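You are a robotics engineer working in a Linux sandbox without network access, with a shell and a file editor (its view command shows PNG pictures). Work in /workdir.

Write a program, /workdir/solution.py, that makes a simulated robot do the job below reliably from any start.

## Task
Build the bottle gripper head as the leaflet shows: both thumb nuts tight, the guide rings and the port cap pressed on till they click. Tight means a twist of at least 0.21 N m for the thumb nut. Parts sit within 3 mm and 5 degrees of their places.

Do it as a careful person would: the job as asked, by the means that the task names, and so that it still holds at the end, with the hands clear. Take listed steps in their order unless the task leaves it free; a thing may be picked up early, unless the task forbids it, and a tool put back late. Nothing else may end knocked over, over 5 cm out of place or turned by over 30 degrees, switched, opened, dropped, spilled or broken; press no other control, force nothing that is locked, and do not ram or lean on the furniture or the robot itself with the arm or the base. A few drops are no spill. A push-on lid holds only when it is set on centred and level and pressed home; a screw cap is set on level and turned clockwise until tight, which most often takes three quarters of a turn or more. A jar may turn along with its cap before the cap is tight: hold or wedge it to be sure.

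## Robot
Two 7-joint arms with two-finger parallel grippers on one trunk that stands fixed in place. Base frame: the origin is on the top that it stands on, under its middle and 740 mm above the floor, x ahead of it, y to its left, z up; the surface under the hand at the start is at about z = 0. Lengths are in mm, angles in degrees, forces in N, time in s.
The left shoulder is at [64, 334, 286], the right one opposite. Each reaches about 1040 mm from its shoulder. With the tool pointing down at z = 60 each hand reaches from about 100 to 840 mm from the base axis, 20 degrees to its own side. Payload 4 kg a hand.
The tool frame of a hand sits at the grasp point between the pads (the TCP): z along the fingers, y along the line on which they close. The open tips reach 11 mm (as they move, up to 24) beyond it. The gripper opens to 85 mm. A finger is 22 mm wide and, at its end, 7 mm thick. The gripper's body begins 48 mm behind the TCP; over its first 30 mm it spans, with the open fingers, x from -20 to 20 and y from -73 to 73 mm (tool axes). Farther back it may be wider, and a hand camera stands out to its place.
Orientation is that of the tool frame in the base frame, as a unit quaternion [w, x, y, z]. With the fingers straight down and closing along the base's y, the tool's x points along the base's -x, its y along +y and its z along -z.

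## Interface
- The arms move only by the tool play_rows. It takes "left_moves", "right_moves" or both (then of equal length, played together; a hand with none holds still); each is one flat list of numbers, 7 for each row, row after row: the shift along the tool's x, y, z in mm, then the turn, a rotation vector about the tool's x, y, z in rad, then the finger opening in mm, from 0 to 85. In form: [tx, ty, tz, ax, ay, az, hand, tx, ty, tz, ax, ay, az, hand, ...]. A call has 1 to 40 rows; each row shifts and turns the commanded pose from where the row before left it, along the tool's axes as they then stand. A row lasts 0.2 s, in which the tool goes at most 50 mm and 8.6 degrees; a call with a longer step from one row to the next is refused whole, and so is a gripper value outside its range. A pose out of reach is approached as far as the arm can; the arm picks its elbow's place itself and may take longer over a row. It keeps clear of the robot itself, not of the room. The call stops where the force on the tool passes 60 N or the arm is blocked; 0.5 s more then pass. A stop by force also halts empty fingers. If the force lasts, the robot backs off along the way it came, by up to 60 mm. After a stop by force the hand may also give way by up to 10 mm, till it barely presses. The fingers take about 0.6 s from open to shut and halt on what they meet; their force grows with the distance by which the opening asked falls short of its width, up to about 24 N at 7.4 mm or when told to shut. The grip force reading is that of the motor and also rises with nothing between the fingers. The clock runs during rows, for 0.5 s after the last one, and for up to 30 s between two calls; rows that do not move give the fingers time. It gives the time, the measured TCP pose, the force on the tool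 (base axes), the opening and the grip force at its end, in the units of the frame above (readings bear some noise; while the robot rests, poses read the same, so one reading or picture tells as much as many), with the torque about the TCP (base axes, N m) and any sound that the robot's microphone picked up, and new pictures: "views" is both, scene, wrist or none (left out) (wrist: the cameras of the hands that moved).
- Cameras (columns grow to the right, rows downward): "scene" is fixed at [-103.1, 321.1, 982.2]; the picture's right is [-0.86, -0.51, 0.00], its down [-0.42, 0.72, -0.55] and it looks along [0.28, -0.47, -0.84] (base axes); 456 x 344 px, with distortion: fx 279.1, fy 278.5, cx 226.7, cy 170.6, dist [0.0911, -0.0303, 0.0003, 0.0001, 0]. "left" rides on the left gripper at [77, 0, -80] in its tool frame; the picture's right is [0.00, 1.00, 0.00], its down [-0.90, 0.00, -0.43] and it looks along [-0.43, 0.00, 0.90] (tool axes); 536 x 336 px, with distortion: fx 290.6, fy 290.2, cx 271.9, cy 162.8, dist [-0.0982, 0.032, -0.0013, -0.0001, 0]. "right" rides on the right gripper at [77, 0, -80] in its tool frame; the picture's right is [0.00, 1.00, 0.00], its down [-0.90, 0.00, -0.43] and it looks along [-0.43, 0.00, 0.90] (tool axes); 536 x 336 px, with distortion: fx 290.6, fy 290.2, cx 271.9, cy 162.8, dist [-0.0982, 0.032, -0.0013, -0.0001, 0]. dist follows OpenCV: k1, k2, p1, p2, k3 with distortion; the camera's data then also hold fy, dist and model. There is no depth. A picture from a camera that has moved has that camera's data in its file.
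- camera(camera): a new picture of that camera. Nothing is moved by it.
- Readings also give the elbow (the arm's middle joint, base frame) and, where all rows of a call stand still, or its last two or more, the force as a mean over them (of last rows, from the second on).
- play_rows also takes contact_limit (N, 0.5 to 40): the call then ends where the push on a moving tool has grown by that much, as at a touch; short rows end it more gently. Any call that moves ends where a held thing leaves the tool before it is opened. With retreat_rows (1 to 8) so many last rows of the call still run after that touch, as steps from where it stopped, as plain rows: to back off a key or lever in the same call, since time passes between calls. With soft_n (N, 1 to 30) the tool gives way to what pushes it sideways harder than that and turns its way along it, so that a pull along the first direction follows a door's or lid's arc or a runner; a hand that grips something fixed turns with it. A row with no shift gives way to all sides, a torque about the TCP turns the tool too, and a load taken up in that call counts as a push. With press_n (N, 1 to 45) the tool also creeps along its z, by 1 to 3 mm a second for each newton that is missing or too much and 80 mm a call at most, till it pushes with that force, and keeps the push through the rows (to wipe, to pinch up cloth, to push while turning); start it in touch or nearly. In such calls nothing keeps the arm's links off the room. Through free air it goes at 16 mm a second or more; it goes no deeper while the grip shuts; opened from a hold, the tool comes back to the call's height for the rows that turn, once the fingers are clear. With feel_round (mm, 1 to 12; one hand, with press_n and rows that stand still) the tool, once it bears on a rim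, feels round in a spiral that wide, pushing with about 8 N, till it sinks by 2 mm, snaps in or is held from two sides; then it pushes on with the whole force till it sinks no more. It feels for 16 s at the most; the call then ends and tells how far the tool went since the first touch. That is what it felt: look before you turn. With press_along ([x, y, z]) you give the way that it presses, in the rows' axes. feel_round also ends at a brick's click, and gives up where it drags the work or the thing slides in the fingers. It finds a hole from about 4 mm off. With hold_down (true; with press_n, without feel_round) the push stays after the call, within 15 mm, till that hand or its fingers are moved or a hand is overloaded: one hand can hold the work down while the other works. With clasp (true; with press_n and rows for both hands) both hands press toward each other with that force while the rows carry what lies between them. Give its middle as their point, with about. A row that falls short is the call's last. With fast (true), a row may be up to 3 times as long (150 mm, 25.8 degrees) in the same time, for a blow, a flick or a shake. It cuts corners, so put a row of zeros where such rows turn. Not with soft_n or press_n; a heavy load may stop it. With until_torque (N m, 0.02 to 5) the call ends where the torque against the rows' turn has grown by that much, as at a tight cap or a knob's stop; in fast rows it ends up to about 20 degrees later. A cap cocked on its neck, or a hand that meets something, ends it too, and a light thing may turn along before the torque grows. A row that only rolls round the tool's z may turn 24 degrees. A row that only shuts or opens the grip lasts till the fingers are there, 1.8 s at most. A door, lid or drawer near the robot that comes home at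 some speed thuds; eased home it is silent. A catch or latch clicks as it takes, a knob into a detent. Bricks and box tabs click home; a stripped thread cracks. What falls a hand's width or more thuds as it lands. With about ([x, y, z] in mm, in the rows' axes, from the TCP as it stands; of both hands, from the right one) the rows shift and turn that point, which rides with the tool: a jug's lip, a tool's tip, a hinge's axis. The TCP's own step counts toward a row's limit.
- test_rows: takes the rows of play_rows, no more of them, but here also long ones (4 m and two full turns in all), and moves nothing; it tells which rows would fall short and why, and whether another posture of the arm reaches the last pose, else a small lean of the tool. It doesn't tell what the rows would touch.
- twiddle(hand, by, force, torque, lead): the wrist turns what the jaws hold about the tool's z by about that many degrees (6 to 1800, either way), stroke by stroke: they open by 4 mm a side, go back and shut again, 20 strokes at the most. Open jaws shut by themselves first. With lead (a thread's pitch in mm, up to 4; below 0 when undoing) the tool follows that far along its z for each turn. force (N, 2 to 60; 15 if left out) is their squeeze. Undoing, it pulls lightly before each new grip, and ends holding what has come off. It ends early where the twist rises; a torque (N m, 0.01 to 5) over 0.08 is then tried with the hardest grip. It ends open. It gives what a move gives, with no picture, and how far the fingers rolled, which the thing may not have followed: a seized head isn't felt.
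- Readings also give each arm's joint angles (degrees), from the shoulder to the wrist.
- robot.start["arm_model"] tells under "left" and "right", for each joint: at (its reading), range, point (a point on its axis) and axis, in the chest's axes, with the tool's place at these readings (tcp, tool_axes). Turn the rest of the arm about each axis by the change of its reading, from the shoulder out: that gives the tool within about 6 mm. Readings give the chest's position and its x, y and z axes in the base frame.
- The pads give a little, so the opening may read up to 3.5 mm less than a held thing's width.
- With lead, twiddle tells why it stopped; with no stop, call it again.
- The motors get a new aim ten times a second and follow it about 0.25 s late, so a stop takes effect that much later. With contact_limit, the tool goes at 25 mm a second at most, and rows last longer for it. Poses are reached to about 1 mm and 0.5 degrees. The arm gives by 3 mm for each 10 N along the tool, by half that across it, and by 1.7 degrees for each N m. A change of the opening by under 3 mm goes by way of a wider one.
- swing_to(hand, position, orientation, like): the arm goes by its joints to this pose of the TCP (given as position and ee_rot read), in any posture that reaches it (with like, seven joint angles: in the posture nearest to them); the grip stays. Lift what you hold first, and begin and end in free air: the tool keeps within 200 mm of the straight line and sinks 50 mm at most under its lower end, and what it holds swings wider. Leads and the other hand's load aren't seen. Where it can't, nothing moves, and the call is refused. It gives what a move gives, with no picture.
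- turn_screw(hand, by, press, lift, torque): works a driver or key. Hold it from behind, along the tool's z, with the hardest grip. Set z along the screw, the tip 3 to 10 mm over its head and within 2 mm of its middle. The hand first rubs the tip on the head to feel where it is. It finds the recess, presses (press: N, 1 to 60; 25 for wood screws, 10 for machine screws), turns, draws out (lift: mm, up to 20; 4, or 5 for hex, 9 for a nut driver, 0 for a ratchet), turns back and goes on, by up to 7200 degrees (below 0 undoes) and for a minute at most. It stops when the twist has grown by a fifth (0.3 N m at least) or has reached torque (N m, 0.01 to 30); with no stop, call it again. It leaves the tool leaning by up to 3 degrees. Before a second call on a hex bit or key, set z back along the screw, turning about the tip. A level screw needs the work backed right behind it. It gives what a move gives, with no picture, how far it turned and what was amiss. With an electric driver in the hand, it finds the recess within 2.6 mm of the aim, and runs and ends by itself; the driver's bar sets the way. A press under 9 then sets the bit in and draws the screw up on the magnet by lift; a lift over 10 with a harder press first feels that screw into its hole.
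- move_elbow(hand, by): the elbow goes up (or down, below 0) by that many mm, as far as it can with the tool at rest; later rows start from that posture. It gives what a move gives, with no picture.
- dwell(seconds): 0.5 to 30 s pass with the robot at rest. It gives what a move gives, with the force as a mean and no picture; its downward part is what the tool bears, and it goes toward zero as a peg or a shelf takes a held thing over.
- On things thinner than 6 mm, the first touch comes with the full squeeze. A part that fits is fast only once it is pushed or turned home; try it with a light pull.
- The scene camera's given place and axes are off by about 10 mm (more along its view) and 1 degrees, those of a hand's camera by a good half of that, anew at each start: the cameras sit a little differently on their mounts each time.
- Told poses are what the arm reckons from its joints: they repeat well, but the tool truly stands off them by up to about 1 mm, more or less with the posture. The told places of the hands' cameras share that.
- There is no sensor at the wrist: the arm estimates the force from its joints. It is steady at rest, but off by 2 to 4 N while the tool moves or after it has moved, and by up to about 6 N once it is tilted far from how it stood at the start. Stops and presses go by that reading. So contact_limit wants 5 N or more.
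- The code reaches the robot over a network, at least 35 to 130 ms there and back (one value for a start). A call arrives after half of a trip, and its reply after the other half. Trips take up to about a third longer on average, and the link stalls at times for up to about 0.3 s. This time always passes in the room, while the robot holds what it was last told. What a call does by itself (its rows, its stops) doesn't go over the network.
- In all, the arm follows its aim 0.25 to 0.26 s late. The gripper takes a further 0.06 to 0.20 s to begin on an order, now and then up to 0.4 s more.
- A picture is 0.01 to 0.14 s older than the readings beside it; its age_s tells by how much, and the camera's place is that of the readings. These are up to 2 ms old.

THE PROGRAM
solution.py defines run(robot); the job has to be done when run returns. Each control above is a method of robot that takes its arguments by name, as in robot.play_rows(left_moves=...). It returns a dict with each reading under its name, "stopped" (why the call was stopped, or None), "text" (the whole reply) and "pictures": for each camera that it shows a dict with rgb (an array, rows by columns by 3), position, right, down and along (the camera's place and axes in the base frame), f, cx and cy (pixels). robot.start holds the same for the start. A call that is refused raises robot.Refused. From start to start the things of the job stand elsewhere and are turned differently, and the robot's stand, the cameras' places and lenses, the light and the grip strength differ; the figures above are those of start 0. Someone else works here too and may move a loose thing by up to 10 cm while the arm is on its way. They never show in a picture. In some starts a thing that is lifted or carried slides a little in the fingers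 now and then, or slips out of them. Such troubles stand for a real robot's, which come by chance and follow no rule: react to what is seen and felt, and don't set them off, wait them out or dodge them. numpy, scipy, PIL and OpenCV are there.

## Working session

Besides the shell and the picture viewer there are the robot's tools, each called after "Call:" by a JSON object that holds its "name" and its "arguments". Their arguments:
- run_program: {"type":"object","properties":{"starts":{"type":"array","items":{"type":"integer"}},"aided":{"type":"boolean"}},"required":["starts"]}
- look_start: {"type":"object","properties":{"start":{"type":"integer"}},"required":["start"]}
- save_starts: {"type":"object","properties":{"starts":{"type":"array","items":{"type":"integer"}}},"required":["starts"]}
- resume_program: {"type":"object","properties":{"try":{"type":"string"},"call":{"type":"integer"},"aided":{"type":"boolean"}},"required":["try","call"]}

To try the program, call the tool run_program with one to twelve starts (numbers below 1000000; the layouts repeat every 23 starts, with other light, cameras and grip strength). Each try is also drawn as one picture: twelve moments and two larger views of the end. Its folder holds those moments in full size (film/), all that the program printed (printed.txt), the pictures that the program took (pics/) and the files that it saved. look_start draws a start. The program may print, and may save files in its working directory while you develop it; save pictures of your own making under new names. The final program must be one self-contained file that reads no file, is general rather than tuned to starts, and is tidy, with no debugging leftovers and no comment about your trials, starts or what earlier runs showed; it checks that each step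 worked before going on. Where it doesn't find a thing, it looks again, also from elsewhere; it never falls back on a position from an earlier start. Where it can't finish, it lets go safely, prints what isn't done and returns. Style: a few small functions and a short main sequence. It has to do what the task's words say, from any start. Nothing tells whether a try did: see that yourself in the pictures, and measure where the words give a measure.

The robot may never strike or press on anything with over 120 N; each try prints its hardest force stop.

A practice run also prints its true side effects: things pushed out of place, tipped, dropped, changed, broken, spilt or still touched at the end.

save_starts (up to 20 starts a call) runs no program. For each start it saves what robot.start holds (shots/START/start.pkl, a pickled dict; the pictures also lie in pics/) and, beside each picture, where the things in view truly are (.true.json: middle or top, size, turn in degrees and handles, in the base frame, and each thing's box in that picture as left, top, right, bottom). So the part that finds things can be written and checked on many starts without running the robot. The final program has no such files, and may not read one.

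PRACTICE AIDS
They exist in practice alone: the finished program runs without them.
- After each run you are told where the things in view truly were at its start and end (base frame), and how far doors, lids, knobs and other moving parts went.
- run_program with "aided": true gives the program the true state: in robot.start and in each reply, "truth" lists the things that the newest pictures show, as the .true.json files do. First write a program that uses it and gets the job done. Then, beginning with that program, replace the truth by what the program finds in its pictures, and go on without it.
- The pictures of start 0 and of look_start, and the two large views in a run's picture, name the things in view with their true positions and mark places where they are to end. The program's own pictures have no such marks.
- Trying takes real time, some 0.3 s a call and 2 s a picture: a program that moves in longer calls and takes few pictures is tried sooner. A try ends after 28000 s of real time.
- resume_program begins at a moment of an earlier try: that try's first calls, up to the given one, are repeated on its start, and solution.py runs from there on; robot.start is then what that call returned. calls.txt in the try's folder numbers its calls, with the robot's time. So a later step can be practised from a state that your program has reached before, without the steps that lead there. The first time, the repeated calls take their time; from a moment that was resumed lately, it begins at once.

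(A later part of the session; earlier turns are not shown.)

```bash
cd /workdir; cat dev/p7_job.py
```

```text
# ---------------------------------------------------------------- choosing grips

MARGIN, HOVER = 10.0, 70.0
BRUSH = 1.7  # the finger tips go this much lower for the thin plate, so that they brush the table
THREAD_PITCH = 1.25
SLIDES = (0, 0), (50, 0), (-50, 0), (0, 22), (0, -22)


def grips(part, plain):
    """Ways to hold a part, as (cost, the part in the tool frame). The plain ones are central and lean little. A part
    on its side is held aslant, so that the hand can swing it upright."""
    kind, found = part.kind, []
    pitches = (0, 7, -7, 14, -14, 22, -22) * bool(part.stands()) + (33, -33, 45, -45) * (not plain)
    offsets = {PLATE: [(41, 0), (-41, 0)], GUIDE: [(7.5, 0), (-7.5, 0), (0, 19.2), (0, -19.2)]}.get(kind, [(7.5, 0), (-7.5, 0)])
    for pitch in pitches:
        R, lean = facing(0, pitch).T, np.radians(pitch)
        height = max(kind.grip - kind.width / 2 * abs(part.R[2, 1]), 1.2 - max(part.p[2], 0)) + 11 * abs(np.sin(lean))
        shifts = [(np.clip(pitch / 2, -5, 5), 0)] + offsets * (not plain) if part.stands() else [(0, 0)]
        for extra, (x, y) in enumerate(shifts):
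            if kind is PLATE or height - x * np.tan(lean) < kind.height - 4:
                tips = tip_reach(kind.width - 2 * abs(y)) * UP
                cost = (pitch / (8 if kind is PLATE else 20)) ** 2 if part.stands() else (60 - abs(pitch)) / 5
                found.append((cost + min(extra, 1), kind.at(tips - R @ [x, y, height], R)))
    return found


def grip_width(grip):
    """The opening of a grip: across the part, or, off its middle, across its wall."""
    return grip.kind.width - 2 * abs(grip.p[1])


def levelled(part):
    """A part's pose; the plate's without its roll."""
    if part.kind is not PLATE:
        return part
    yaw, nose, _ = Rotation.from_matrix(part.R).as_euler('ZYX', degrees=True)
    return part.at(part.p, turn('ZY', yaw, nose))


def above(spot):
    """Where a part is brought before it is lowered onto a spot: the fingers may reach below the plate."""
    return spot.at(spot.p + 12 * UP * (spot.kind is PLATE), spot.R)


def hand_poses(grip, goal, spins):
    """The tool poses that have a gripped part at `goal`, spun about its axis by each of `spins`."""
    R = goal.R @ turn('z', spins) @ grip.R.T
    return goal.p - R @ grip.p, R


def best_way(scene, arm, p, R, rise, slides, *fingers, **things):
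    """For each tool pose: the cost of getting between it and the open, and the sideways slide that this begins
    with. `slides` are the choices, along the tool's x and y."""
    slides = np.array([unit(R @ [x, y, 0] * [1, 1, 0]) * np.hypot(x, y) + 3 * UP * bool(x or y) for x, y in slides])
    home = (arm.shoulder - p) * [1, 1, 0]
    home *= np.maximum(1 - 330 / np.linalg.norm(home, axis=1, keepdims=True), 0)
    offsets = np.array([0.3 * slides + UP] + [slides + z * UP for z in (1, 12, 28, rise / 2, rise)]
                       + [slides + (rise + 100) * UP + share * home for share in (0.3, 0.6)])
    risks = scene.risk(arm, (p + offsets).reshape(-1, 3), np.tile(R, (offsets[..., 0, 0].size, 1, 1)), *fingers, **things)
    risks = risks.reshape(offsets.shape[:-1])
    costs = risks[:-2].mean(0) + np.minimum(risks[-2:].sum(0), 4) + 3 * (np.arange(len(slides)) > 0)[:, None]
    return costs.min(0), slides[costs.argmin(0), np.arange(len(p))]


# ---------------------------------------------------------------- the job

SURVEY = [(-25, 400, 470, 180, -45), (-55, 400, 480, 180, -15), (-45, 420, 420, 255, 0), (-20, 380, 450, 180, -15),
          (-10, 400, 430, 95, 0), (25, 330, 480, 180, -20), (65, 380, 470, 180, -8), (100, 330, 450, 130, -5)]


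class Job:
    """One arm works at a time; the other waits, turned outward."""

    def __init__(self, robot):
        self.arms, self.scene, self.views = [Arm(robot, 'left'), Arm(robot, 'right')], Scene(), []
        self.busy, self.whim, self.hunches = self.arms[1], 0.0, []

    def survey(self):
        """Looks over the table with both hands, and again from other stances until the manifold shows."""
        for nudge in (0, 12, -12):
            stops = np.array(SURVEY) + [nudge, 0, 0, 0, 0]
            for arm in self.arms:
                arm.line(arm.hand.p + [-20, 0, max(370 - arm.hand.p[2], 0)])
            left, right = self.arms
            right.swing(right.mirrored(*stops[-1]))
            left.swing(left.mirrored(*stops[0]))
            self.scene, self.views = Scene(), []
            self.take_in(np.vstack([self.sweep(left, stops), self.sweep(right, stops[::-1])]))
            if self.scene.head:
                return
        raise DeadEnd('the manifold was not found')

    def sweep(self, arm, stops):
        """Takes a picture at each stop and corrects the camera by them. Returns the details that they share."""
        for stop in stops:
            with contextlib.suppress(Trouble):
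                arm.follow([arm.mirrored(*stop)])
            self.views.append(arm.picture())
        return calibrate(self.views[-len(stops):])

    def take_in(self, details):
        scene = self.scene
        scene.fixed += filter(None, [find_leaflet(self.views, details)])
        views = [view.without(scene.fixed) for view in self.views]
        head, share = find_manifold(views)
        if share > 0.3:
            scene.head = head
            scene.note_plate(views)
            for view in views:
                scene.carve(view)
            scene.note(self.views, 8)

    def travel(self, arm, p, R):
        if self.busy is not arm:
            self.park()
            self.busy = arm
        arm.follow(self.scene.route(arm, p, R))

    def park(self):
        self.travel(self.busy, *self.busy.pose(self.busy.mirrored(90, 360, 400, 180, 0)))

    def look(self, arm):
        self.views.append(arm.picture())
        self.scene.carve(self.views[-1])
        return self.views[-1]

    def look_at(self, spot):
        """Looks at a spot from a direction that is safe, clear, new and otherwise left to chance."""
        scene, R = self.scene, facing(*np.mgrid[0:360:20, -25:30:15].reshape(2, -1))
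        sights = R @ [0.3, 0, -0.95] * np.linspace(30, 330, 16)[:, None, None] + spot
        hidden = np.min([thing.distance(sights) for thing in scene.fixed + scene.loose + [scene.head]], (0, 1)) < 5
        stale = np.linalg.norm(sights[-1] - self.views[-1].eye, axis=1) < 130
        p = sights[-1] - R @ [77, 0, -80]
        costs = np.array([scene.risk(arm, p, R, 85) + (arm is not self.busy) for arm in self.arms])
        costs += 4 * hidden + 3 * stale + 2 * RANDOM.random(len(p))
        side, i = np.unravel_index(costs.argmin(), costs.shape)
        if np.isinf(costs.min()):
            raise Trouble('a spot cannot be looked at')
        if self.arms[side].opening < 85:
            self.arms[side].set_fingers(85)
        self.travel(self.arms[side], p[i], R[i])
        return self.look(self.arms[side])

    def search(self, kind, spots, looks=1):
        """Looks at one spot after another until there is one more part of this kind. Tells whether there is."""
        scene, known = self.scene, len(self.scene.stock(kind))
        for spot in spots:
            with contextlib.suppress(Trouble):
                views = [self.look_at(spot * [1, 1, 0]) for _ in range(looks)]
                scene.note(views, 4, middle=spot[:2], half=(300, 300))
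                if kind is PLATE:
                    scene.note_plate(views)
            if len(scene.stock(kind)) > known:
                return True
        return False

    def find(self, kind):
        """Searches for a part: where one went missing or half showed, under the plate, and all over the table."""
        scene = self.scene
        views = [view.without(scene.fixed + scene.loose + [scene.head]) for view in self.views[:2 * len(SURVEY)]]
        faint = [] if kind is PLATE else sorted(find_parts(views, kind, 8), key=lambda hit: -hit[1])
        if self.search(kind, self.hunches[-2:] + [part.p for part, _ in faint if scene.clutter_at(part.p) > 0][:2]):
            return
        for plate in scene.stock(PLATE):
            self.move(*self.plan([plate], None, 0))
            if self.search(kind, plate.world([[0, 0, 0], [-120, 0, 0], [120, 0, 0]])):
                return
        spots = np.mgrid[-100:700:250, -750:751:250, 0:1].reshape(3, -1).T
        if not self.search(kind, 2 * sorted(spots, key=lambda spot: np.linalg.norm(spot - scene.head.p))):
            raise DeadEnd(f'no {kind.name} was found within reach')

    def best_pose(self, arm, grip, goal, rise, taken=None, sliding=False):
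        """The safest way for an arm to put a gripped part at `goal`, or to take it (`taken`) from there. Returns the
        cost, the tool's pose, and the slides on the way in and on the way out."""
        p, R = hand_poses(grip, goal, grip.kind.spins)
        slides, width = SLIDES if sliding else SLIDES[:1], grip_width(grip)
        cost, way_in = best_way(self.scene, arm, p, R, rise, slides[:3], width + MARGIN, without=taken)
        way_out = way_in
        if taken:
            leaving, way_out = best_way(self.scene, arm, p, R, rise, slides, width, grip, without=taken)
            cost += leaving / 4
        cost += self.whim * RANDOM.random(len(p)) + angle_between(arm.hand.R, R) / 900
        i = cost.argmin()
        return cost[i], Thing(None, p[i], R[i]), way_in[i], way_out[i]

    def costs(self, choices, *goal):
        """For each arm and grip, the cost of its best pose."""
        return np.array([[cost / 2 + self.best_pose(arm, grip, *goal)[0] + 0.2 * (arm is not self.busy)
                          for cost, grip in choices] for arm in self.arms])

    def free_spots(self, part, goal):
        """A few places on bare table, between a part and its goal, where the part has room."""
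        scene, kind, chosen = self.scene, part.kind, []
        spots = [kind.at([x, y, 0], turn('z', yaw)) for x in range(160, 561, 40)
                 for y in range(-400, 401, 40) for yaw in ((0, 45, 90, 135) if kind is PLATE else (0,))]
        skins = np.array([spot.world(kind.skin) for spot in spots])
        room = np.min([thing.distance(skins) for thing in scene.fixed + scene.loose + [scene.head]], 0).min(1)
        bare = np.all([scene.clutter_at(skins + shift).max(1) == 0 for shift in [0, *circle(15, 0, 4)]], 0)
        ranks = [np.linalg.norm(spot.p - (part.p + goal.p) / 2) - 6 * min(gap, 50) for spot, gap in zip(spots, room)]
        for i in np.argsort(ranks):
            if bare[i] and room[i] > 12 and all(np.linalg.norm(spots[i].p - other.p) > 110 for other in chosen):
                chosen.append(spots[i])
        return chosen[:5]

    def plan(self, parts, goal, rise):
        """The next move toward having one of these parts at `goal`: (part, arm, grip, spot). With a spot, the part
        is to be set down there: for another grip, or because it is in the way. Without a goal, it is only moved aside."""
        options = []
        for plain, relay in ((True, False), (False, False), (False, True)):
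            if min((option[0] for option in options), default=np.inf) < 3 + 2 * relay:
                break
            for part in parts:
                choices, ways = grips(part, plain), []
                taking = self.costs(choices, levelled(part), HOVER, part, not plain)
                if np.isfinite(taking).any() and relay:
                    again = grips(part.kind.at([0, 0, 0]), plain)
                    onward = self.costs(again, goal, rise) if goal else 0
                    ways = [(taking + self.costs(choices, above(spot), HOVER, part) + 2
                             + (self.costs(again, spot, HOVER, part) + onward).min(), spot)
                            for spot in self.free_spots(part, goal or part)]
                elif np.isfinite(taking).any() and goal and part.R[2, 2] > np.cos(np.radians(6)):
                    ways = [(taking + self.costs(choices, goal, rise), None)]
                for costs, spot in ways:
                    arm, choice = np.unravel_index(costs.argmin(), costs.shape)
                    options.append((costs.min(), part, self.arms[arm], choices[choice][1], spot))
        cost, *move = min(options, key=lambda option: option[0], default=[np.inf])
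        if np.isfinite(cost):
            return move
        in_the_way = [other for other in self.scene.loose
                      if goal and other not in parts and other.distance(np.array([part.middle() for part in parts])).min() < 60]
        if in_the_way:
            return self.plan(in_the_way, None, 0)
        raise Trouble(f'a {parts[0].kind.name} cannot be gripped where it is', parts[0])

    def confirm(self, arm, part):
        """Looks at a part from close by and returns it as it is seen there."""
        scene, kind, view = self.scene, part.kind, self.look(arm)
        scene.loose.remove(part)
        scene.note([view], 3, middle=part.p[:2], half=(150, 150))
        same = [other for other in scene.stock(kind) if np.linalg.norm(other.middle() - part.middle()) < kind.radius]
        if any(other.stands() != part.stands() for other in same):
            raise Trouble(f'a {kind.name} is not the way up that it seemed')
        scene.loose = [other for other in scene.loose if other not in same]
        if kind is PLATE:
            seen, share = fit_plate(part, [view], [1.5, 1.5, 0.5, 1, 0.3, 0.5])
        else:
            seen, share = fit_round(part, [view], 1.5)
            share = max(share, likeness(seen, view) + 0.2)
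        if share < 0.42:
            raise Trouble(f'a {kind.name} is no longer where it was seen', part)
        scene.loose.append(seen)
        return seen

    def pick(self, part, arm, grip):
        kind, width = part.kind, grip_width(grip)
        _, hand, way_in, way_out = self.best_pose(arm, grip, levelled(part), HOVER, part, True)
        arm.set_fingers(width + MARGIN)
        self.travel(arm, hand.p + way_in + HOVER * UP, hand.R)
        seen = self.confirm(arm, part)
        hand = hand.within(levelled(part)).out_of(levelled(seen))
        if np.isinf(self.scene.risk(arm, hand.p[None] + UP, hand.R[None], width + MARGIN, without=seen)):
            raise Trouble(f'there is no room to grip a {kind.name}')
        self.scene.loose.remove(seen)
        arm.line(hand.p + (way_in if way_in.any() else HOVER / 2 * UP), hand.R, contact_limit=10)
        if arm.line(hand.p - BRUSH * (kind is PLATE) * UP, hand.R, contact_limit=8) < 2.5:
            arm.set_fingers(0)
        if abs(arm.width - width) < 3:
            arm.held = seen.within(arm.hand)
            arm.held.p[1] = grip.p[1]
        else:
            arm.set_fingers(width + MARGIN)
        slide = way_out if arm.held else way_in
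        if slide.any():
            arm.line(hand.p + slide, hand.R, contact_limit=15)
        arm.line(hand.p + slide + HOVER * UP, hand.R, step=25)
        if not arm.held:
            raise Trouble(f'the fingers did not get a {kind.name}', seen)

    def check_grip(self, arm, view):
        """Measures how the held part sits, in case it has slid."""
        part = arm.held.out_of(arm.hand)
        seen, share = fit(part, [view], [2, 2, 2, 2, 2, 0.5 * (part.kind is PLATE)])
        if share > 0.5 and np.abs(seen.world(part.kind.skin) - part.world(part.kind.skin)).max() > 3:
            arm.held = seen.within(arm.hand)

    def set_down(self, arm, spots):
        """Sets the held part down on the safest of these spots."""
        grip = levelled(arm.held.out_of(arm.hand)).within(arm.hand)
        ways = [(*self.best_pose(arm, grip, above(spot), HOVER)[:2], spot) for spot in spots]
        cost, hand, spot = min(ways, key=lambda way: way[0], default=(np.inf, None, None))
        if np.isinf(cost):
            raise Trouble(f'there is no room to set a {grip.kind.name} down')
        self.travel(arm, hand.p + HOVER * UP, hand.R)
        arm.line(hand.p + 8 * UP, hand.R, contact_limit=10)
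        arm.line(hand.p + spot.p - above(spot).p - UP, hand.R, step=4, contact_limit=6)
        self.let_go(arm)
        self.scene.loose.append(spot)

    def empty_hand(self):
        if self.busy.held:
            part = self.busy.held.out_of(self.busy.hand)
            self.set_down(self.busy, self.free_spots(part, part))

    def let_go(self, arm):
        arm.set_fingers(arm.width + MARGIN)
        arm.line(arm.hand.p + HOVER * UP, step=25)

    def seat(self, kind, seat):
        return kind.at(self.scene.head.world(seat + kind.short * UP), self.scene.head.R)

    def measure_head(self, view):
        head, share = fit(self.scene.head, [view], [1, 1, 0, 0, 0, 0.2])
        if share > 0.3:
            self.scene.head = head

    def insert(self, arm, seat):
        kind = arm.held.kind
        gap = kind.entry - seat[2] - kind.short
        cost, hand, *_ = self.best_pose(arm, arm.held, self.seat(kind, seat), gap + 55)
        p, R = hand.p, hand.R
        if not np.isfinite(cost):
            raise Trouble(f'a {kind.name} cannot be fitted as it is held')
        looks = p + (gap + 55) * UP + np.outer([90, -90, 0] if kind is PLATE else [0], R[:, 1])
        risks = self.scene.risk(arm, looks, np.array([R] * len(looks)), arm.width, arm.held)
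        self.travel(arm, looks[np.argmin(risks + 5 * (np.arange(len(looks)) == 2))], R)
        view = arm.picture()
        self.check_grip(arm, view)
        self.measure_head(view.without([arm.held.out_of(arm.hand)]))
        places, axes = hand_poses(arm.held, self.seat(kind, seat), np.arange(0, 360, 180 if kind is PLATE else 1))
        p, R = (poses[angle_between(R, axes).argmin()] for poses in (places, axes))
        for height in (30, 4, 4):
            arm.line(p + (gap + height) * UP, R)
        arm.clicked = False
        arm.line(p - 3 * UP, R, step=4, contact_limit=8)
        down, home = (-UP @ R).tolist(), p[2] + np.clip(gap / 2, 2.5, 4)
        if arm.hand.p[2] > home:
            arm.play(rest=3, press_n=10, press_along=down, feel_round=3)
            arm.line(arm.hand.p - (arm.hand.p[2] - p[2] + 3) * UP, step=4, contact_limit=8)
        if kind.clicks and not arm.clicked:
            arm.play(rest=8, press_n=25, press_along=down)
        if arm.hand.p[2] > home or kind.clicks and not arm.clicked:
            arm.line(p + (gap + 55) * UP, R, step=20)
            raise Trouble(f'a {kind.name} did not go on')
        self.let_go(arm)

    def strokes(self, nut):
        """The arm and the tool poses for the longest safe stroke about a nut's axis."""
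        spins, options = np.arange(0, -570, -8), []
        for arm, (cost, grip) in itertools.product(self.arms, grips(nut, True)):
            p, R = hand_poses(grip, nut, spins)
            risks = np.max([self.scene.risk(arm, p + z * UP, R, NUT.width + 12) for z in (1, HOVER)], 0)
            options += [(risks[i:i + rows].max() / 2 + cost + 50 / rows + 0.2 * (arm is not self.busy), arm, grip, spins[i:i + rows])
                        for rows in (26, 18, 12, 7) for i in range(45)]
        cost, *stroke = min(options, key=lambda option: option[0])
        if not np.isfinite(cost):
            raise Trouble('there is no room to turn a thumb nut')
        return stroke

    def tighten(self, seat):
        """Screws a nut down in strokes with the hardest grip. It is tight when it holds so hard that its corners force
        the turning jaws apart, which takes about 0.3 N m."""
        nut = NUT.at(self.scene.head.world(seat + NUT.short * UP))
        arm, grip, spins = self.strokes(nut)
        p, R = hand_poses(grip, nut, spins)
        arm.set_fingers(NUT.width + 12)
        self.travel(arm, p[0] + HOVER * UP, R[0])
        p, R = hand_poses(grip, fit_round(nut, [arm.picture()], 1)[0], spins)
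        holds, travel = 0, THREAD_PITCH * (spins[0] - spins) / 360
        for sunk in np.arange(0, 2 * NUT.short, travel[-1]):
            places, widths = p - np.minimum(sunk + travel, NUT.short)[:, None] * UP, []
            if arm.line(places[0], R[0], contact_limit=8) > 3:
                break
            arm.set_fingers(0)
            stops = range(len(R) - 4 * (sunk + travel[-1] > NUT.short - 0.5), len(R) + 1)
            for first, last in zip([1, *stops], stops):
                arm.play(places[first:last], R[first:last], start=(places[first - 1], R[first - 1]))
                widths.append(arm.width)
            holds = holds + 1 if np.max(widths - np.minimum.accumulate(widths)) > 0.35 else 0
            arm.set_fingers(NUT.width + 12)
            if holds == 2:
                break
            arm.play(places[-2::-1], R[-2::-1], rest=1)
        arm.line(arm.hand.p + HOVER * UP, step=25)
        if holds < 2:
            raise Trouble('a thumb nut does not get tight')

    def inspect(self, kind, seat):
        """Checks that a part shows at its place on the manifold."""
        head = self.scene.head
        part = Thing(kind.shape.amid(head.shape, seat), head.world(seat), head.R, kind)
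        seen, share = fit(part, [self.look(self.busy)], [0.7, 0.7, 3, 0, 0, 0])

    def move(self, part, arm, grip, spot):
        self.pick(part, arm, grip)
        if spot:
            self.set_down(arm, [spot])

    def put_on(self, kind, seat):
        """Fetches a part, by way of the table if it needs another grip, and puts it on the manifold."""
        self.empty_hand()
        for _ in range(4):
            if not self.scene.stock(kind):
                self.find(kind)
            self.move(*self.plan(self.scene.stock(kind), self.seat(kind, seat), kind.entry - seat[2] - kind.short + 55))
            if self.busy.held:
                self.insert(self.busy, seat)
                return self.inspect(kind, seat + NUT.short * UP * (kind is NUT))
        raise Trouble(f'no grip on a {kind.name} suits its place')

    def screw_down(self, kind, seat):
        self.tighten(seat)
        self.inspect(kind, seat)

    def persist(self, step, kind, seat, attempts):
        """Does a step, and makes up for what goes wrong in it."""
        for attempt in range(attempts):
            self.whim = 0.5 * attempt
            try:
                return step(kind, seat)
            except Trouble as trouble:
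                print(f'Trying again: {trouble}.')
                if trouble.lost:
                    self.hunches.append(trouble.lost.p)
                    self.scene.fallen.append(trouble.lost.kind)
                    self.search(trouble.lost.kind, 2 * [trouble.lost.p], looks=2)
        raise DeadEnd(f'a {kind.name} could not be fitted')

    def mount(self, kind, seat):
        self.persist(self.put_on, kind, seat, 10)
        if kind is NUT:
            self.persist(self.screw_down, kind, seat, 3)
        self.scene.head.shape = self.scene.head.shape.plus(kind.shape, seat)

    def finish(self):
        """Lets go of what is still held and takes the hand out of the way."""
        for step in (self.empty_hand, self.empty_hand, self.park) if self.scene.head else ():
            with contextlib.suppress(Trouble):
                step()


def run(robot):
    job = Job(robot)
    steps = [(kind, seat) for kind in (RING, BELL, PLATE, NUT, LINER, GUIDE, CAP) for seat in kind.seats]
    try:
        job.survey()
        while steps:
            job.mount(*steps[0])
            del steps[0]
    except (Trouble, DeadEnd) as trouble:
        print(f'Stopped: {trouble}. Not done:', ', '.join(kind.name for kind, _ in steps))
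    job.finish()
```

```bash
cd /workdir; cat dev/p2_vision.py dev/p3_find.py dev/p4_detect.py
```

```text
# ---------------------------------------------------------------- seeing

COLOURS = {  # on logarithms of red/green, blue/green and green, each relative to the table
    'red': lambda r, b, g: (r > 0.45) & (b > -0.3),
    'green': lambda r, b, g: (r < -0.3) & (b < 0.05) & (g > -1.2),
    'blue': lambda r, b, g: (r < -0.15) & (b > 0.33) & (g > -1.4),
    'amber': lambda r, b, g: (r > 0) & (b < -0.42),
    'white': lambda r, b, g: (np.abs(r + 0.06) < 0.13) & (b < 0.25) & (g + 3 * b > 0.3) & (g > -0.2),
    'black': lambda r, b, g: (g - 3 * np.clip(b, 0, 0.12) < -0.85) & (r < 0.3) & (np.abs(b) < 0.35) | (g + r < -1.4),
    'table': lambda r, b, g: (np.abs(r) < 0.07) & (np.abs(b + 0.03) < 0.085) & (g > -0.9),
}


class Camera:
    """What is learnt about one hand camera: its mount's error and the table's colour in it."""

    def __init__(self):
        self.shift, self.twist, self.tint = np.zeros(3), np.eye(3), np.full(3, 150.0)


class View:
    """One picture of a hand camera, with the hand's pose and opening."""

    def __init__(self, picture, camera, hand, width):
        self.camera, self.rgb, self.hand, self.width = camera, picture['rgb'], hand, width
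        self.smooth = cv2.GaussianBlur(self.rgb.astype(np.float32), (0, 0), 0.7)
        self.K = np.array([[picture['f'], 0, picture['cx']], [0, picture['fy'], picture['cy']], [0, 0, 1]])
        self.dist = np.array(picture['dist'], float)
        axes = np.array([picture['right'], picture['down'], picture['along']]).T
        self.told = np.array(picture['position'], float), Rotation.from_matrix(axes).as_matrix()
        self.masks = {}

    @property
    def eye(self):
        return self.told[0] + self.told[1] @ self.camera.shift

    @property
    def axes(self):
        return self.told[1] @ self.camera.twist

    def project(self, points):
        q = (points - self.eye) @ self.axes
        x, y = (np.clip(q[..., i] / np.maximum(q[..., 2], 1e-3), -1.5, 1.5) for i in (0, 1))
        k1, k2, p1, p2, _ = self.dist
        r = x * x + y * y
        gain = 1 + k1 * r + k2 * r * r
        bent = np.stack([x * gain + 2 * p1 * x * y + p2 * (r + 2 * x * x),
                         y * gain + 2 * p2 * x * y + p1 * (r + 2 * y * y)], -1)
        return bent * self.K.diagonal()[:2] + self.K[:2, 2]

    def rays(self, pixels):
        flat = cv2.undistortPoints(np.array(pixels, float).reshape(-1, 1, 2), self.K, self.dist)[:, 0]
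        return unit(np.c_[flat, np.ones(len(flat))] @ self.axes.T)

    def silhouette(self, hulls):
        """The pixels that these convex sets of points cover."""
        covered = np.zeros(self.rgb.shape[:2], np.uint8)
        for hull in hulls:
            ahead = hull[(hull - self.eye) @ self.axes[:, 2] > 1]
            if len(ahead) > 2:
                cv2.fillConvexPoly(covered, cv2.convexHull(np.round(self.project(ahead)).astype(np.int32)), 1)
        return covered

    def without(self, things):
        """This view, blind where these things show."""
        view, covered = copy.copy(self), self.silhouette([hull for thing in things for hull in thing.hulls()])
        view.masks = {'open': self.mask('open') & (grown(covered, 2) == 0)}
        return view

    def mask(self, name):
        """The pixels of a colour, or ('open') those that the fingers and the border leave free."""
        if name not in self.masks and name == 'open':
            covered = self.silhouette([self.hand.world(hull) for hull in finger_hulls(self.width)])
            self.masks[name] = np.pad(grown(covered, 1)[3:-3, 3:-3] == 0, 3)
        elif name not in self.masks:
            r, g, b = np.log(self.smooth / self.camera.tint + 0.05).transpose(2, 0, 1)
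            self.masks[name] = COLOURS[name](r - g, b - g, g) & self.mask('open')
        return self.masks[name]

    def read(self, name, points):
        """A mask's values where these points show."""
        mask, pixels = self.mask(name), self.project(points)
        u, v = (np.clip(pixels[..., i] + 0.5, 0, mask.shape[1 - i] - 1).astype(int) for i in (0, 1))
        return mask[v, u]


def grown(mask, pixels):
    return cv2.dilate(mask, np.ones((2 * pixels + 1, 2 * pixels + 1)))


def tip_reach(width):
    """How far the finger tips stand beyond the TCP at this opening."""
    return np.sqrt(57.15 ** 2 - (37.6 - (85 - width) / 2) ** 2) - 32.04


def finger_hulls(width):
    """Corner points (tool frame) of the convex pieces of the fingers that the hand's camera sees."""
    h, t = width / 2, tip_reach(width)
    pieces = [(11, [(h, t), (h + 7, t), (h + 14, t - 6), (h + 14, t - 38), (h, t - 38)]),
              (19, [(h + 2, t - 36), (h + 17, t - 34), (h + 35, t - 46), (h + 35, t - 60), (h - 6, t - 60)])]
    return [np.array([(x, side * y, z) for x in (-half, half) for y, z in outline])
            for half, outline in pieces for side in (-1, 1)]


def edge_strips(thing, view, reach, masked):
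    """Across each visible edge point: the edge contrast every half pixel, and its motion per twist."""
    points, along = thing.shape.edges(thing.local(view.eye))
    points, along = thing.world(points), along @ thing.R.T
    keep = (points[:, 2] > 0.05) & (view.read('open', points) | (not masked))
    points, along, pixels = points[keep], along[keep], view.project(points[keep])
    if len(points) < 4:
        return np.zeros((0, 4 * reach + 1)), np.zeros((0, 6))
    across = unit(view.project(points + 0.1 * along) - pixels)[:, ::-1] * [1, -1]
    slope = np.stack([np.sum((view.project(points + 0.1 * e) - pixels) * across, 1) / 0.1 for e in np.eye(3)], 1)
    grid = (pixels[:, None] + across[:, None] * np.arange(-reach - 0.5, reach + 0.6, 0.5)[:, None]).astype(np.float32)
    strip = cv2.remap(view.smooth, grid[..., 0], grid[..., 1], cv2.INTER_CUBIC, borderMode=cv2.BORDER_REPLICATE)
    contrast = np.linalg.norm(strip[:, 2:] - strip[:, :-2], axis=2) / np.sqrt(strip.mean((1, 2))[:, None] + 10)
    return contrast, np.c_[slope, np.radians(np.cross(points - thing.p, slope))]


def fit(thing, views, spread, masked=True):
    """Fits a thing's edges to the pictures. `spread` is the doubt in its three shifts (mm) and three turns
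    (degrees), in its own axes. Returns the fitted thing and the share of its edges that were found."""
    spread, total, share = np.array(spread, float), np.zeros(6), 0.0
    for search, window in ((1, 1.5), (0.4, 1.5), (0, 1.5), (0, 1.0), (0, 0.8)):
        reach = 16 if search else 4
        contrast, motion = map(np.vstack, zip(*[edge_strips(thing, view, reach, masked) for view in views]))
        if len(contrast) < 8:
            return thing, 0.0
        motion = motion @ np.kron(np.eye(2), thing.R) * spread
        left, mid, right = contrast[:, :-2], contrast[:, 1:-1], contrast[:, 2:]
        peaks = np.where((mid >= left) & (mid > right), np.clip((mid - 0.35) / 1.2, 0, 1), 0)
        offsets = np.arange(-reach + 0.5, reach, 0.5)
        step = np.zeros(6)
        if search:
            tries = np.vstack([step, search * RANDOM.uniform(-1.5, 1.5, (80 * np.count_nonzero(spread) ** 2, 6))])
            wide = cv2.GaussianBlur(cv2.dilate(peaks, np.ones((1, 3))), (9, 1), 1 + search)
            index = np.clip(2 * (tries @ motion.T + reach) - 0.5, 0, len(offsets) - 1).astype(int)
            step = tries[wide[np.arange(len(wide)), index].sum(1).argmax()]
        best = (peaks * np.exp(-0.5 * ((offsets - (motion @ step)[:, None]) / window) ** 2)).argmax(1)
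        a, b, c, strength = (m[np.arange(len(best)), best] for m in (left, mid, right, peaks))
        found = offsets[best] + 0.25 * (a - c) / np.minimum(a - 2 * b + c, -1e-6) * (strength > 0)
        for _ in range(5):
            weight = strength / (1 + ((found - motion @ step) / (0.5 * window)) ** 2) ** 2
            step = np.linalg.solve(motion.T * weight @ motion + np.eye(6), motion.T * weight @ found - total)
        total += step
        share = np.mean(np.minimum(2 * strength, 1) * (np.abs(found - motion @ step) < 0.9))
        step *= spread
        thing = thing.at(thing.world(step[:3]), thing.R @ Rotation.from_rotvec(step[3:], degrees=True).as_matrix())
    return thing, share


def match_features(views):
    """Pairs of views with the pixels that show the same details."""
    sift, pairs = cv2.SIFT_create(contrastThreshold=0.008, enable_precise_upscale=True), []
    found = [sift.detectAndCompute(cv2.cvtColor(v.rgb, cv2.COLOR_RGB2GRAY), v.mask('open').astype(np.uint8))
             for v in views]
    for i, j in itertools.combinations(range(len(views)), 2):
        if min(len(found[i][0]), len(found[j][0])) > 5:
            good = [a for a, b in cv2.BFMatcher().knnMatch(found[i][1], found[j][1], 2) if a.distance < 0.75 * b.distance]
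            if len(good) > 4:
                pairs.append((views[i], views[j], [found[i][0][m.queryIdx].pt for m in good],
                              [found[j][0][m.trainIdx].pt for m in good]))
    return pairs


def triangulate(pairs):
    """Where the matched rays meet, and by how many pixels they miss each other."""
    points, misses = [np.zeros((0, 3))], [np.zeros(0)]
    for one, two, pixels_one, pixels_two in pairs:
        a, b, base = one.rays(pixels_one), two.rays(pixels_two), two.eye - one.eye
        na, nb, normal = np.cross(b, base), np.cross(a, base), np.cross(a, b)
        misses.append(one.K[0, 0] * np.sum(a * na, 1) / np.sqrt(np.sum(na ** 2 + nb ** 2, 1)))
        points.append(one.eye - a * (np.sum(na * normal, 1) / (np.sum(normal ** 2, 1) + 1e-9))[:, None])
    return np.vstack(points), np.concatenate(misses)


def calibrate(views):
    """Corrects a camera's mount: its place from the finger pads, its turn from the details that views share."""
    camera, mean = views[0].camera, copy.copy(views[0])
    mean.smooth = np.mean([view.smooth for view in views], 0)
    h, t = mean.width / 2, tip_reach(mean.width)
    lines = np.array([[(x, h + y, t - 36), (x, h + y, t - 7)] for x, y in ((11, 6.55), (11, 1.43), (-11, 0.05))]
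                     + 3 * [[(x, h + 1.5, t - z), (x, h + 6, t - z)] for x, z in ((11, 37.45), (9.6, 1.65))])
    pads = Thing(Shape(lines=np.vstack([lines, lines * [1, -1, 1]])), mean.hand.p, mean.hand.R)
    pivot, pairs = (pads.world([5, 0, -10]) - mean.told[0]) @ mean.told[1], match_features(views)

    def misses(degrees):
        seen = camera.twist.T @ (pivot - camera.shift)
        camera.twist = Rotation.from_rotvec(degrees, degrees=True).as_matrix()
        camera.shift = pivot - camera.twist @ seen
        return np.r_[triangulate(pairs)[1], 0.3 * degrees]

    degrees, around = np.zeros(3), np.array(list(itertools.product((-8, 0, 8), repeat=2)))
    lengthwise = np.arange(-24, 25, 2)[:, None] * UP
    for starts, scale in ((np.c_[around, np.zeros(9)], 3), (lengthwise, 1), (lengthwise[10:15], 0.5)):
        fits = [fit(pads.at(pads.world(start), pads.R), [mean], [3, 3, 1, 0, 0, 0], False) for start in starts]
        camera.shift = camera.shift - (max(fits, key=lambda f: f[1])[0].p - pads.p) @ mean.told[1]
        degrees = least_squares(misses, degrees, loss='arctan', f_scale=2 * scale).x
        misses(degrees)
    ground = np.mgrid[100:450:10, -350:350:10, 0:1].reshape(3, -1).T
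    colours = []
    for view in views:
        u, v = view.project(ground[view.read('open', ground)]).astype(int).T
        colours.append(view.smooth[v, u])
        view.masks = {}
    camera.tint = np.median(np.vstack(colours), 0)
    points, off = triangulate(pairs)
    return points[np.abs(off) < 1]


# ---------------------------------------------------------------- finding things

CELL = 4.0


def footprints(views, colour, heights, grid):
    """For each ground cell: the share of the views that show this colour at all these heights above it."""
    points = grid + np.multiply.outer(heights, UP)[:, None, None]
    seen = sum(view.read('open', points).all(0) for view in views)
    hits = sum(view.read(colour, points).all(0) for view in views)
    return (hits / (seen + 0.3)).astype(np.float32)


def propose(views, pattern, yaws, count, middle=(400, 0), half=(620, 920)):
    """The best places for a pattern of (colour, heights, points, weights), as (position, rotation)."""
    x, y = (np.arange(m - h, m + h, CELL) for m, h in zip(middle, half))
    grid = np.stack(np.meshgrid(x, y, [0.0], indexing='ij'), -1)[:, :, 0]
    layers = [(footprints(views, colour, heights, grid), points, weights) for colour, heights, points, weights in pattern]
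    scores = np.zeros((len(yaws), len(x), len(y)), np.float32)
    for score, yaw in zip(scores, yaws):
        for layer, points, weights in layers:
            cells = np.round(np.array(points)[:, :2] @ turn('z', yaw)[:2, :2].T / CELL).astype(int)
            kernel = np.zeros(2 * np.abs(cells).max(0) + 1, np.float32)
            np.add.at(kernel, tuple((cells + np.abs(cells).max(0)).T), weights)
            score += cv2.filter2D(layer, -1, kernel, borderType=cv2.BORDER_CONSTANT)
    best = scores.max(0)
    peaks = np.argwhere((best >= grown(best, 4)) & (best > 0.12))
    peaks = sorted(map(tuple, peaks), key=lambda cell: -best[cell])[:count]
    return [(grid[i, j], turn('z', yaws[scores[:, i, j].argmax()])) for i, j in peaks]


def best_fit(fits):
    return max(fits, key=lambda result: result[1], default=(None, 0.0))


def find_manifold(views):
    feet = [(x + dx, y) for x in (-125, 125) for dx in (-8, 8) for y in (-48, -40, 40, 48)]
    pattern = [('amber', [50, 62], NIPPLES, 0.25), ('amber', [42], [PORT], 0.25),
               ('blue', [4], feet, 0.04), ('blue', [45], [(x, 0) for x in range(-160, 161, 20)], -0.06)]
    return best_fit([fit(Thing(MANIFOLD, p, R @ turn('z', half_turn)), views, [3, 3, 0, 0, 0, 1.5])
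                     for p, R in propose(views, pattern, np.arange(0, 360, 3), 4) for half_turn in (0, 180)])


def find_plate(views):
    solid = [(x, y) for x in (-160, -130, -115, -50, -33, 33, 50, 115, 130, 160) for y in (-20, 0, 20)]
    empty = NIPPLES + [(-178, 0), (178, 0)] + [(x, y) for x in (-125, -41, 41, 125) for y in (-42, 42)]
    pattern = [('blue', [15], solid + empty, [1 / len(solid)] * len(solid) + [-0.6 / len(empty)] * len(empty))]
    rough = [fit(PLATE.at(p + 12 * UP, R @ turn('x', roll)), views, [3, 3, 3, 4, 2, 1.5])[0]
             for p, R in propose(views, pattern, np.arange(0, 180, 3), 2) for roll in (-15, 0, 15)]
    return best_fit([fit_plate(plate, views, [1.5, 1.5, 1.5, 3, 1, 0.5]) for plate in rough])


def fit_plate(plate, views, spread):
    """Fits the plate; where a corner comes out near the table, it lies on it."""
    plate, share = fit(plate, views, spread)
    lowest = plate.hulls()[0][:, 2].min()
    return plate.at(plate.p - lowest * (lowest < 5) * UP, plate.R), share


def fit_round(part, views, shift):
    """Fits a round part that stands or lies on something level."""
    return fit(part, views, [shift, shift, 0, 0, 0, 0] if part.stands() else [0, shift, shift, 2.5 * shift, 0, 0])


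def likeness(part, view):
    """How well a view shows a round part: by its colour, within and around, and by its edges. Below zero if the
    view shows the table there."""
    if not view.read('open', part.middle()):
        return 0.0
    covered = view.silhouette([part.world(circle(part.kind.radius, 19))] if part.kind is GUIDE else part.hulls())
    inside = (grown(1 - covered, 1) == 0) & view.mask('open')
    band = (grown(covered, 5) > grown(covered, 1)) & view.mask('open')
    if inside.sum() < 20 or not band.any():
        return 0.0
    colour, table = view.mask(part.kind.colour), view.mask('table')
    if (table & ~colour)[inside].mean() > 0.8:
        return -0.5
    fill = min(colour[inside].mean() / 0.65, 1) - 0.7 * colour[band].mean() - max(0.3 - table[band].mean(), 0)
    return fill * fit_round(part, [view], 1)[1] if fill > 0.3 else 0.0


def find_parts(views, kind, count, lying=False, **region):
    """Round parts of a kind that stand on the table, or lie on it, as (part, likeness)."""
    r, heights = kind.width / 2, np.array([0.9 if kind is GUIDE else 0.25, 0.9]) * kind.height
    radii, found = (0.7 * r, 0.85 * r, r + 7), []
    if lying:
        heights, radii = [r], (0.5 * r, 0.9 * r, 0.6 * kind.height + 7)
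    points = np.vstack([circle(radius, heights[-1]) for radius in radii])
    pattern = [(kind.colour, heights, points, np.repeat([1, 1, -1.8], 24) / 48)]
    for p, _ in propose(views, pattern, [0], count, **region):
        showing = [view for view in views if view.read(kind.colour, p + points[:48]).mean() > 0.3]
        guesses = [kind.lying(p, yaw) for yaw in range(0, 360, 20)] if lying else [kind.at(p)]
        for guess in guesses if showing else ():
            part, _ = fit_round(guess, showing, 4)
            marks = np.sort([0] + [likeness(part, view) for view in views])
            found.append((part, marks[-1] + 0.3 * marks[-2] + marks[marks < 0].sum()))
    return found


def presence(view, head, kind, seat):
    """How well a view shows a part over its seat, at any height: the sum of the shares of its edges and of its colour."""
    marks, tilt = [0.0], 2 * (kind is PLATE)
    for z in np.arange(seat[2], kind.entry + 1, 12):
        at = np.array([*seat[:2], z])
        part, share = fit(Thing(kind.shape.amid(head.shape, at), head.world(at), head.R), [view], [0.7, 0.7, 4, 2 * tilt, tilt, 0])
        free = part.shape.visible(kind.top, part.local(view.eye)) & view.read('open', part.world(kind.top))
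        if free.mean() > 0.4:
            marks.append(share + view.read(kind.colour, part.world(kind.top[free])).mean())
    return max(marks)


def find_leaflet(views, points):
    """The leaflet's stand, from points on its printed face, which leans back by 30 degrees."""
    points = points[(points[:, 2] > 25) & (points[:, 2] < 275) & (np.hypot(*points[:, :2].T) < 1000)]
    most, face = 12, None
    for R in turn('z', np.arange(360)) if len(points) > most else ():
        along, back, z = (points @ R).T
        back = back - z * np.tan(np.radians(30))
        near = np.abs(back - back[:, None]) < 6
        on = near[near.sum(1).argmax()]
        if on.sum() > most:
            most, face = on.sum(), Thing(LEAFLET_FACE, R @ [np.median(along[on]), np.median(back[on]), 0], R)
    if face is None:
        return None
    face, _ = best_fit([fit(face.at(face.world([x, 0, 0]), face.R), views, [6, 3, 0, 0, 0, 1.5])
                        for x in range(-160, 161, 16)])
    return Thing(LEAFLET, face.p, face.R)
```

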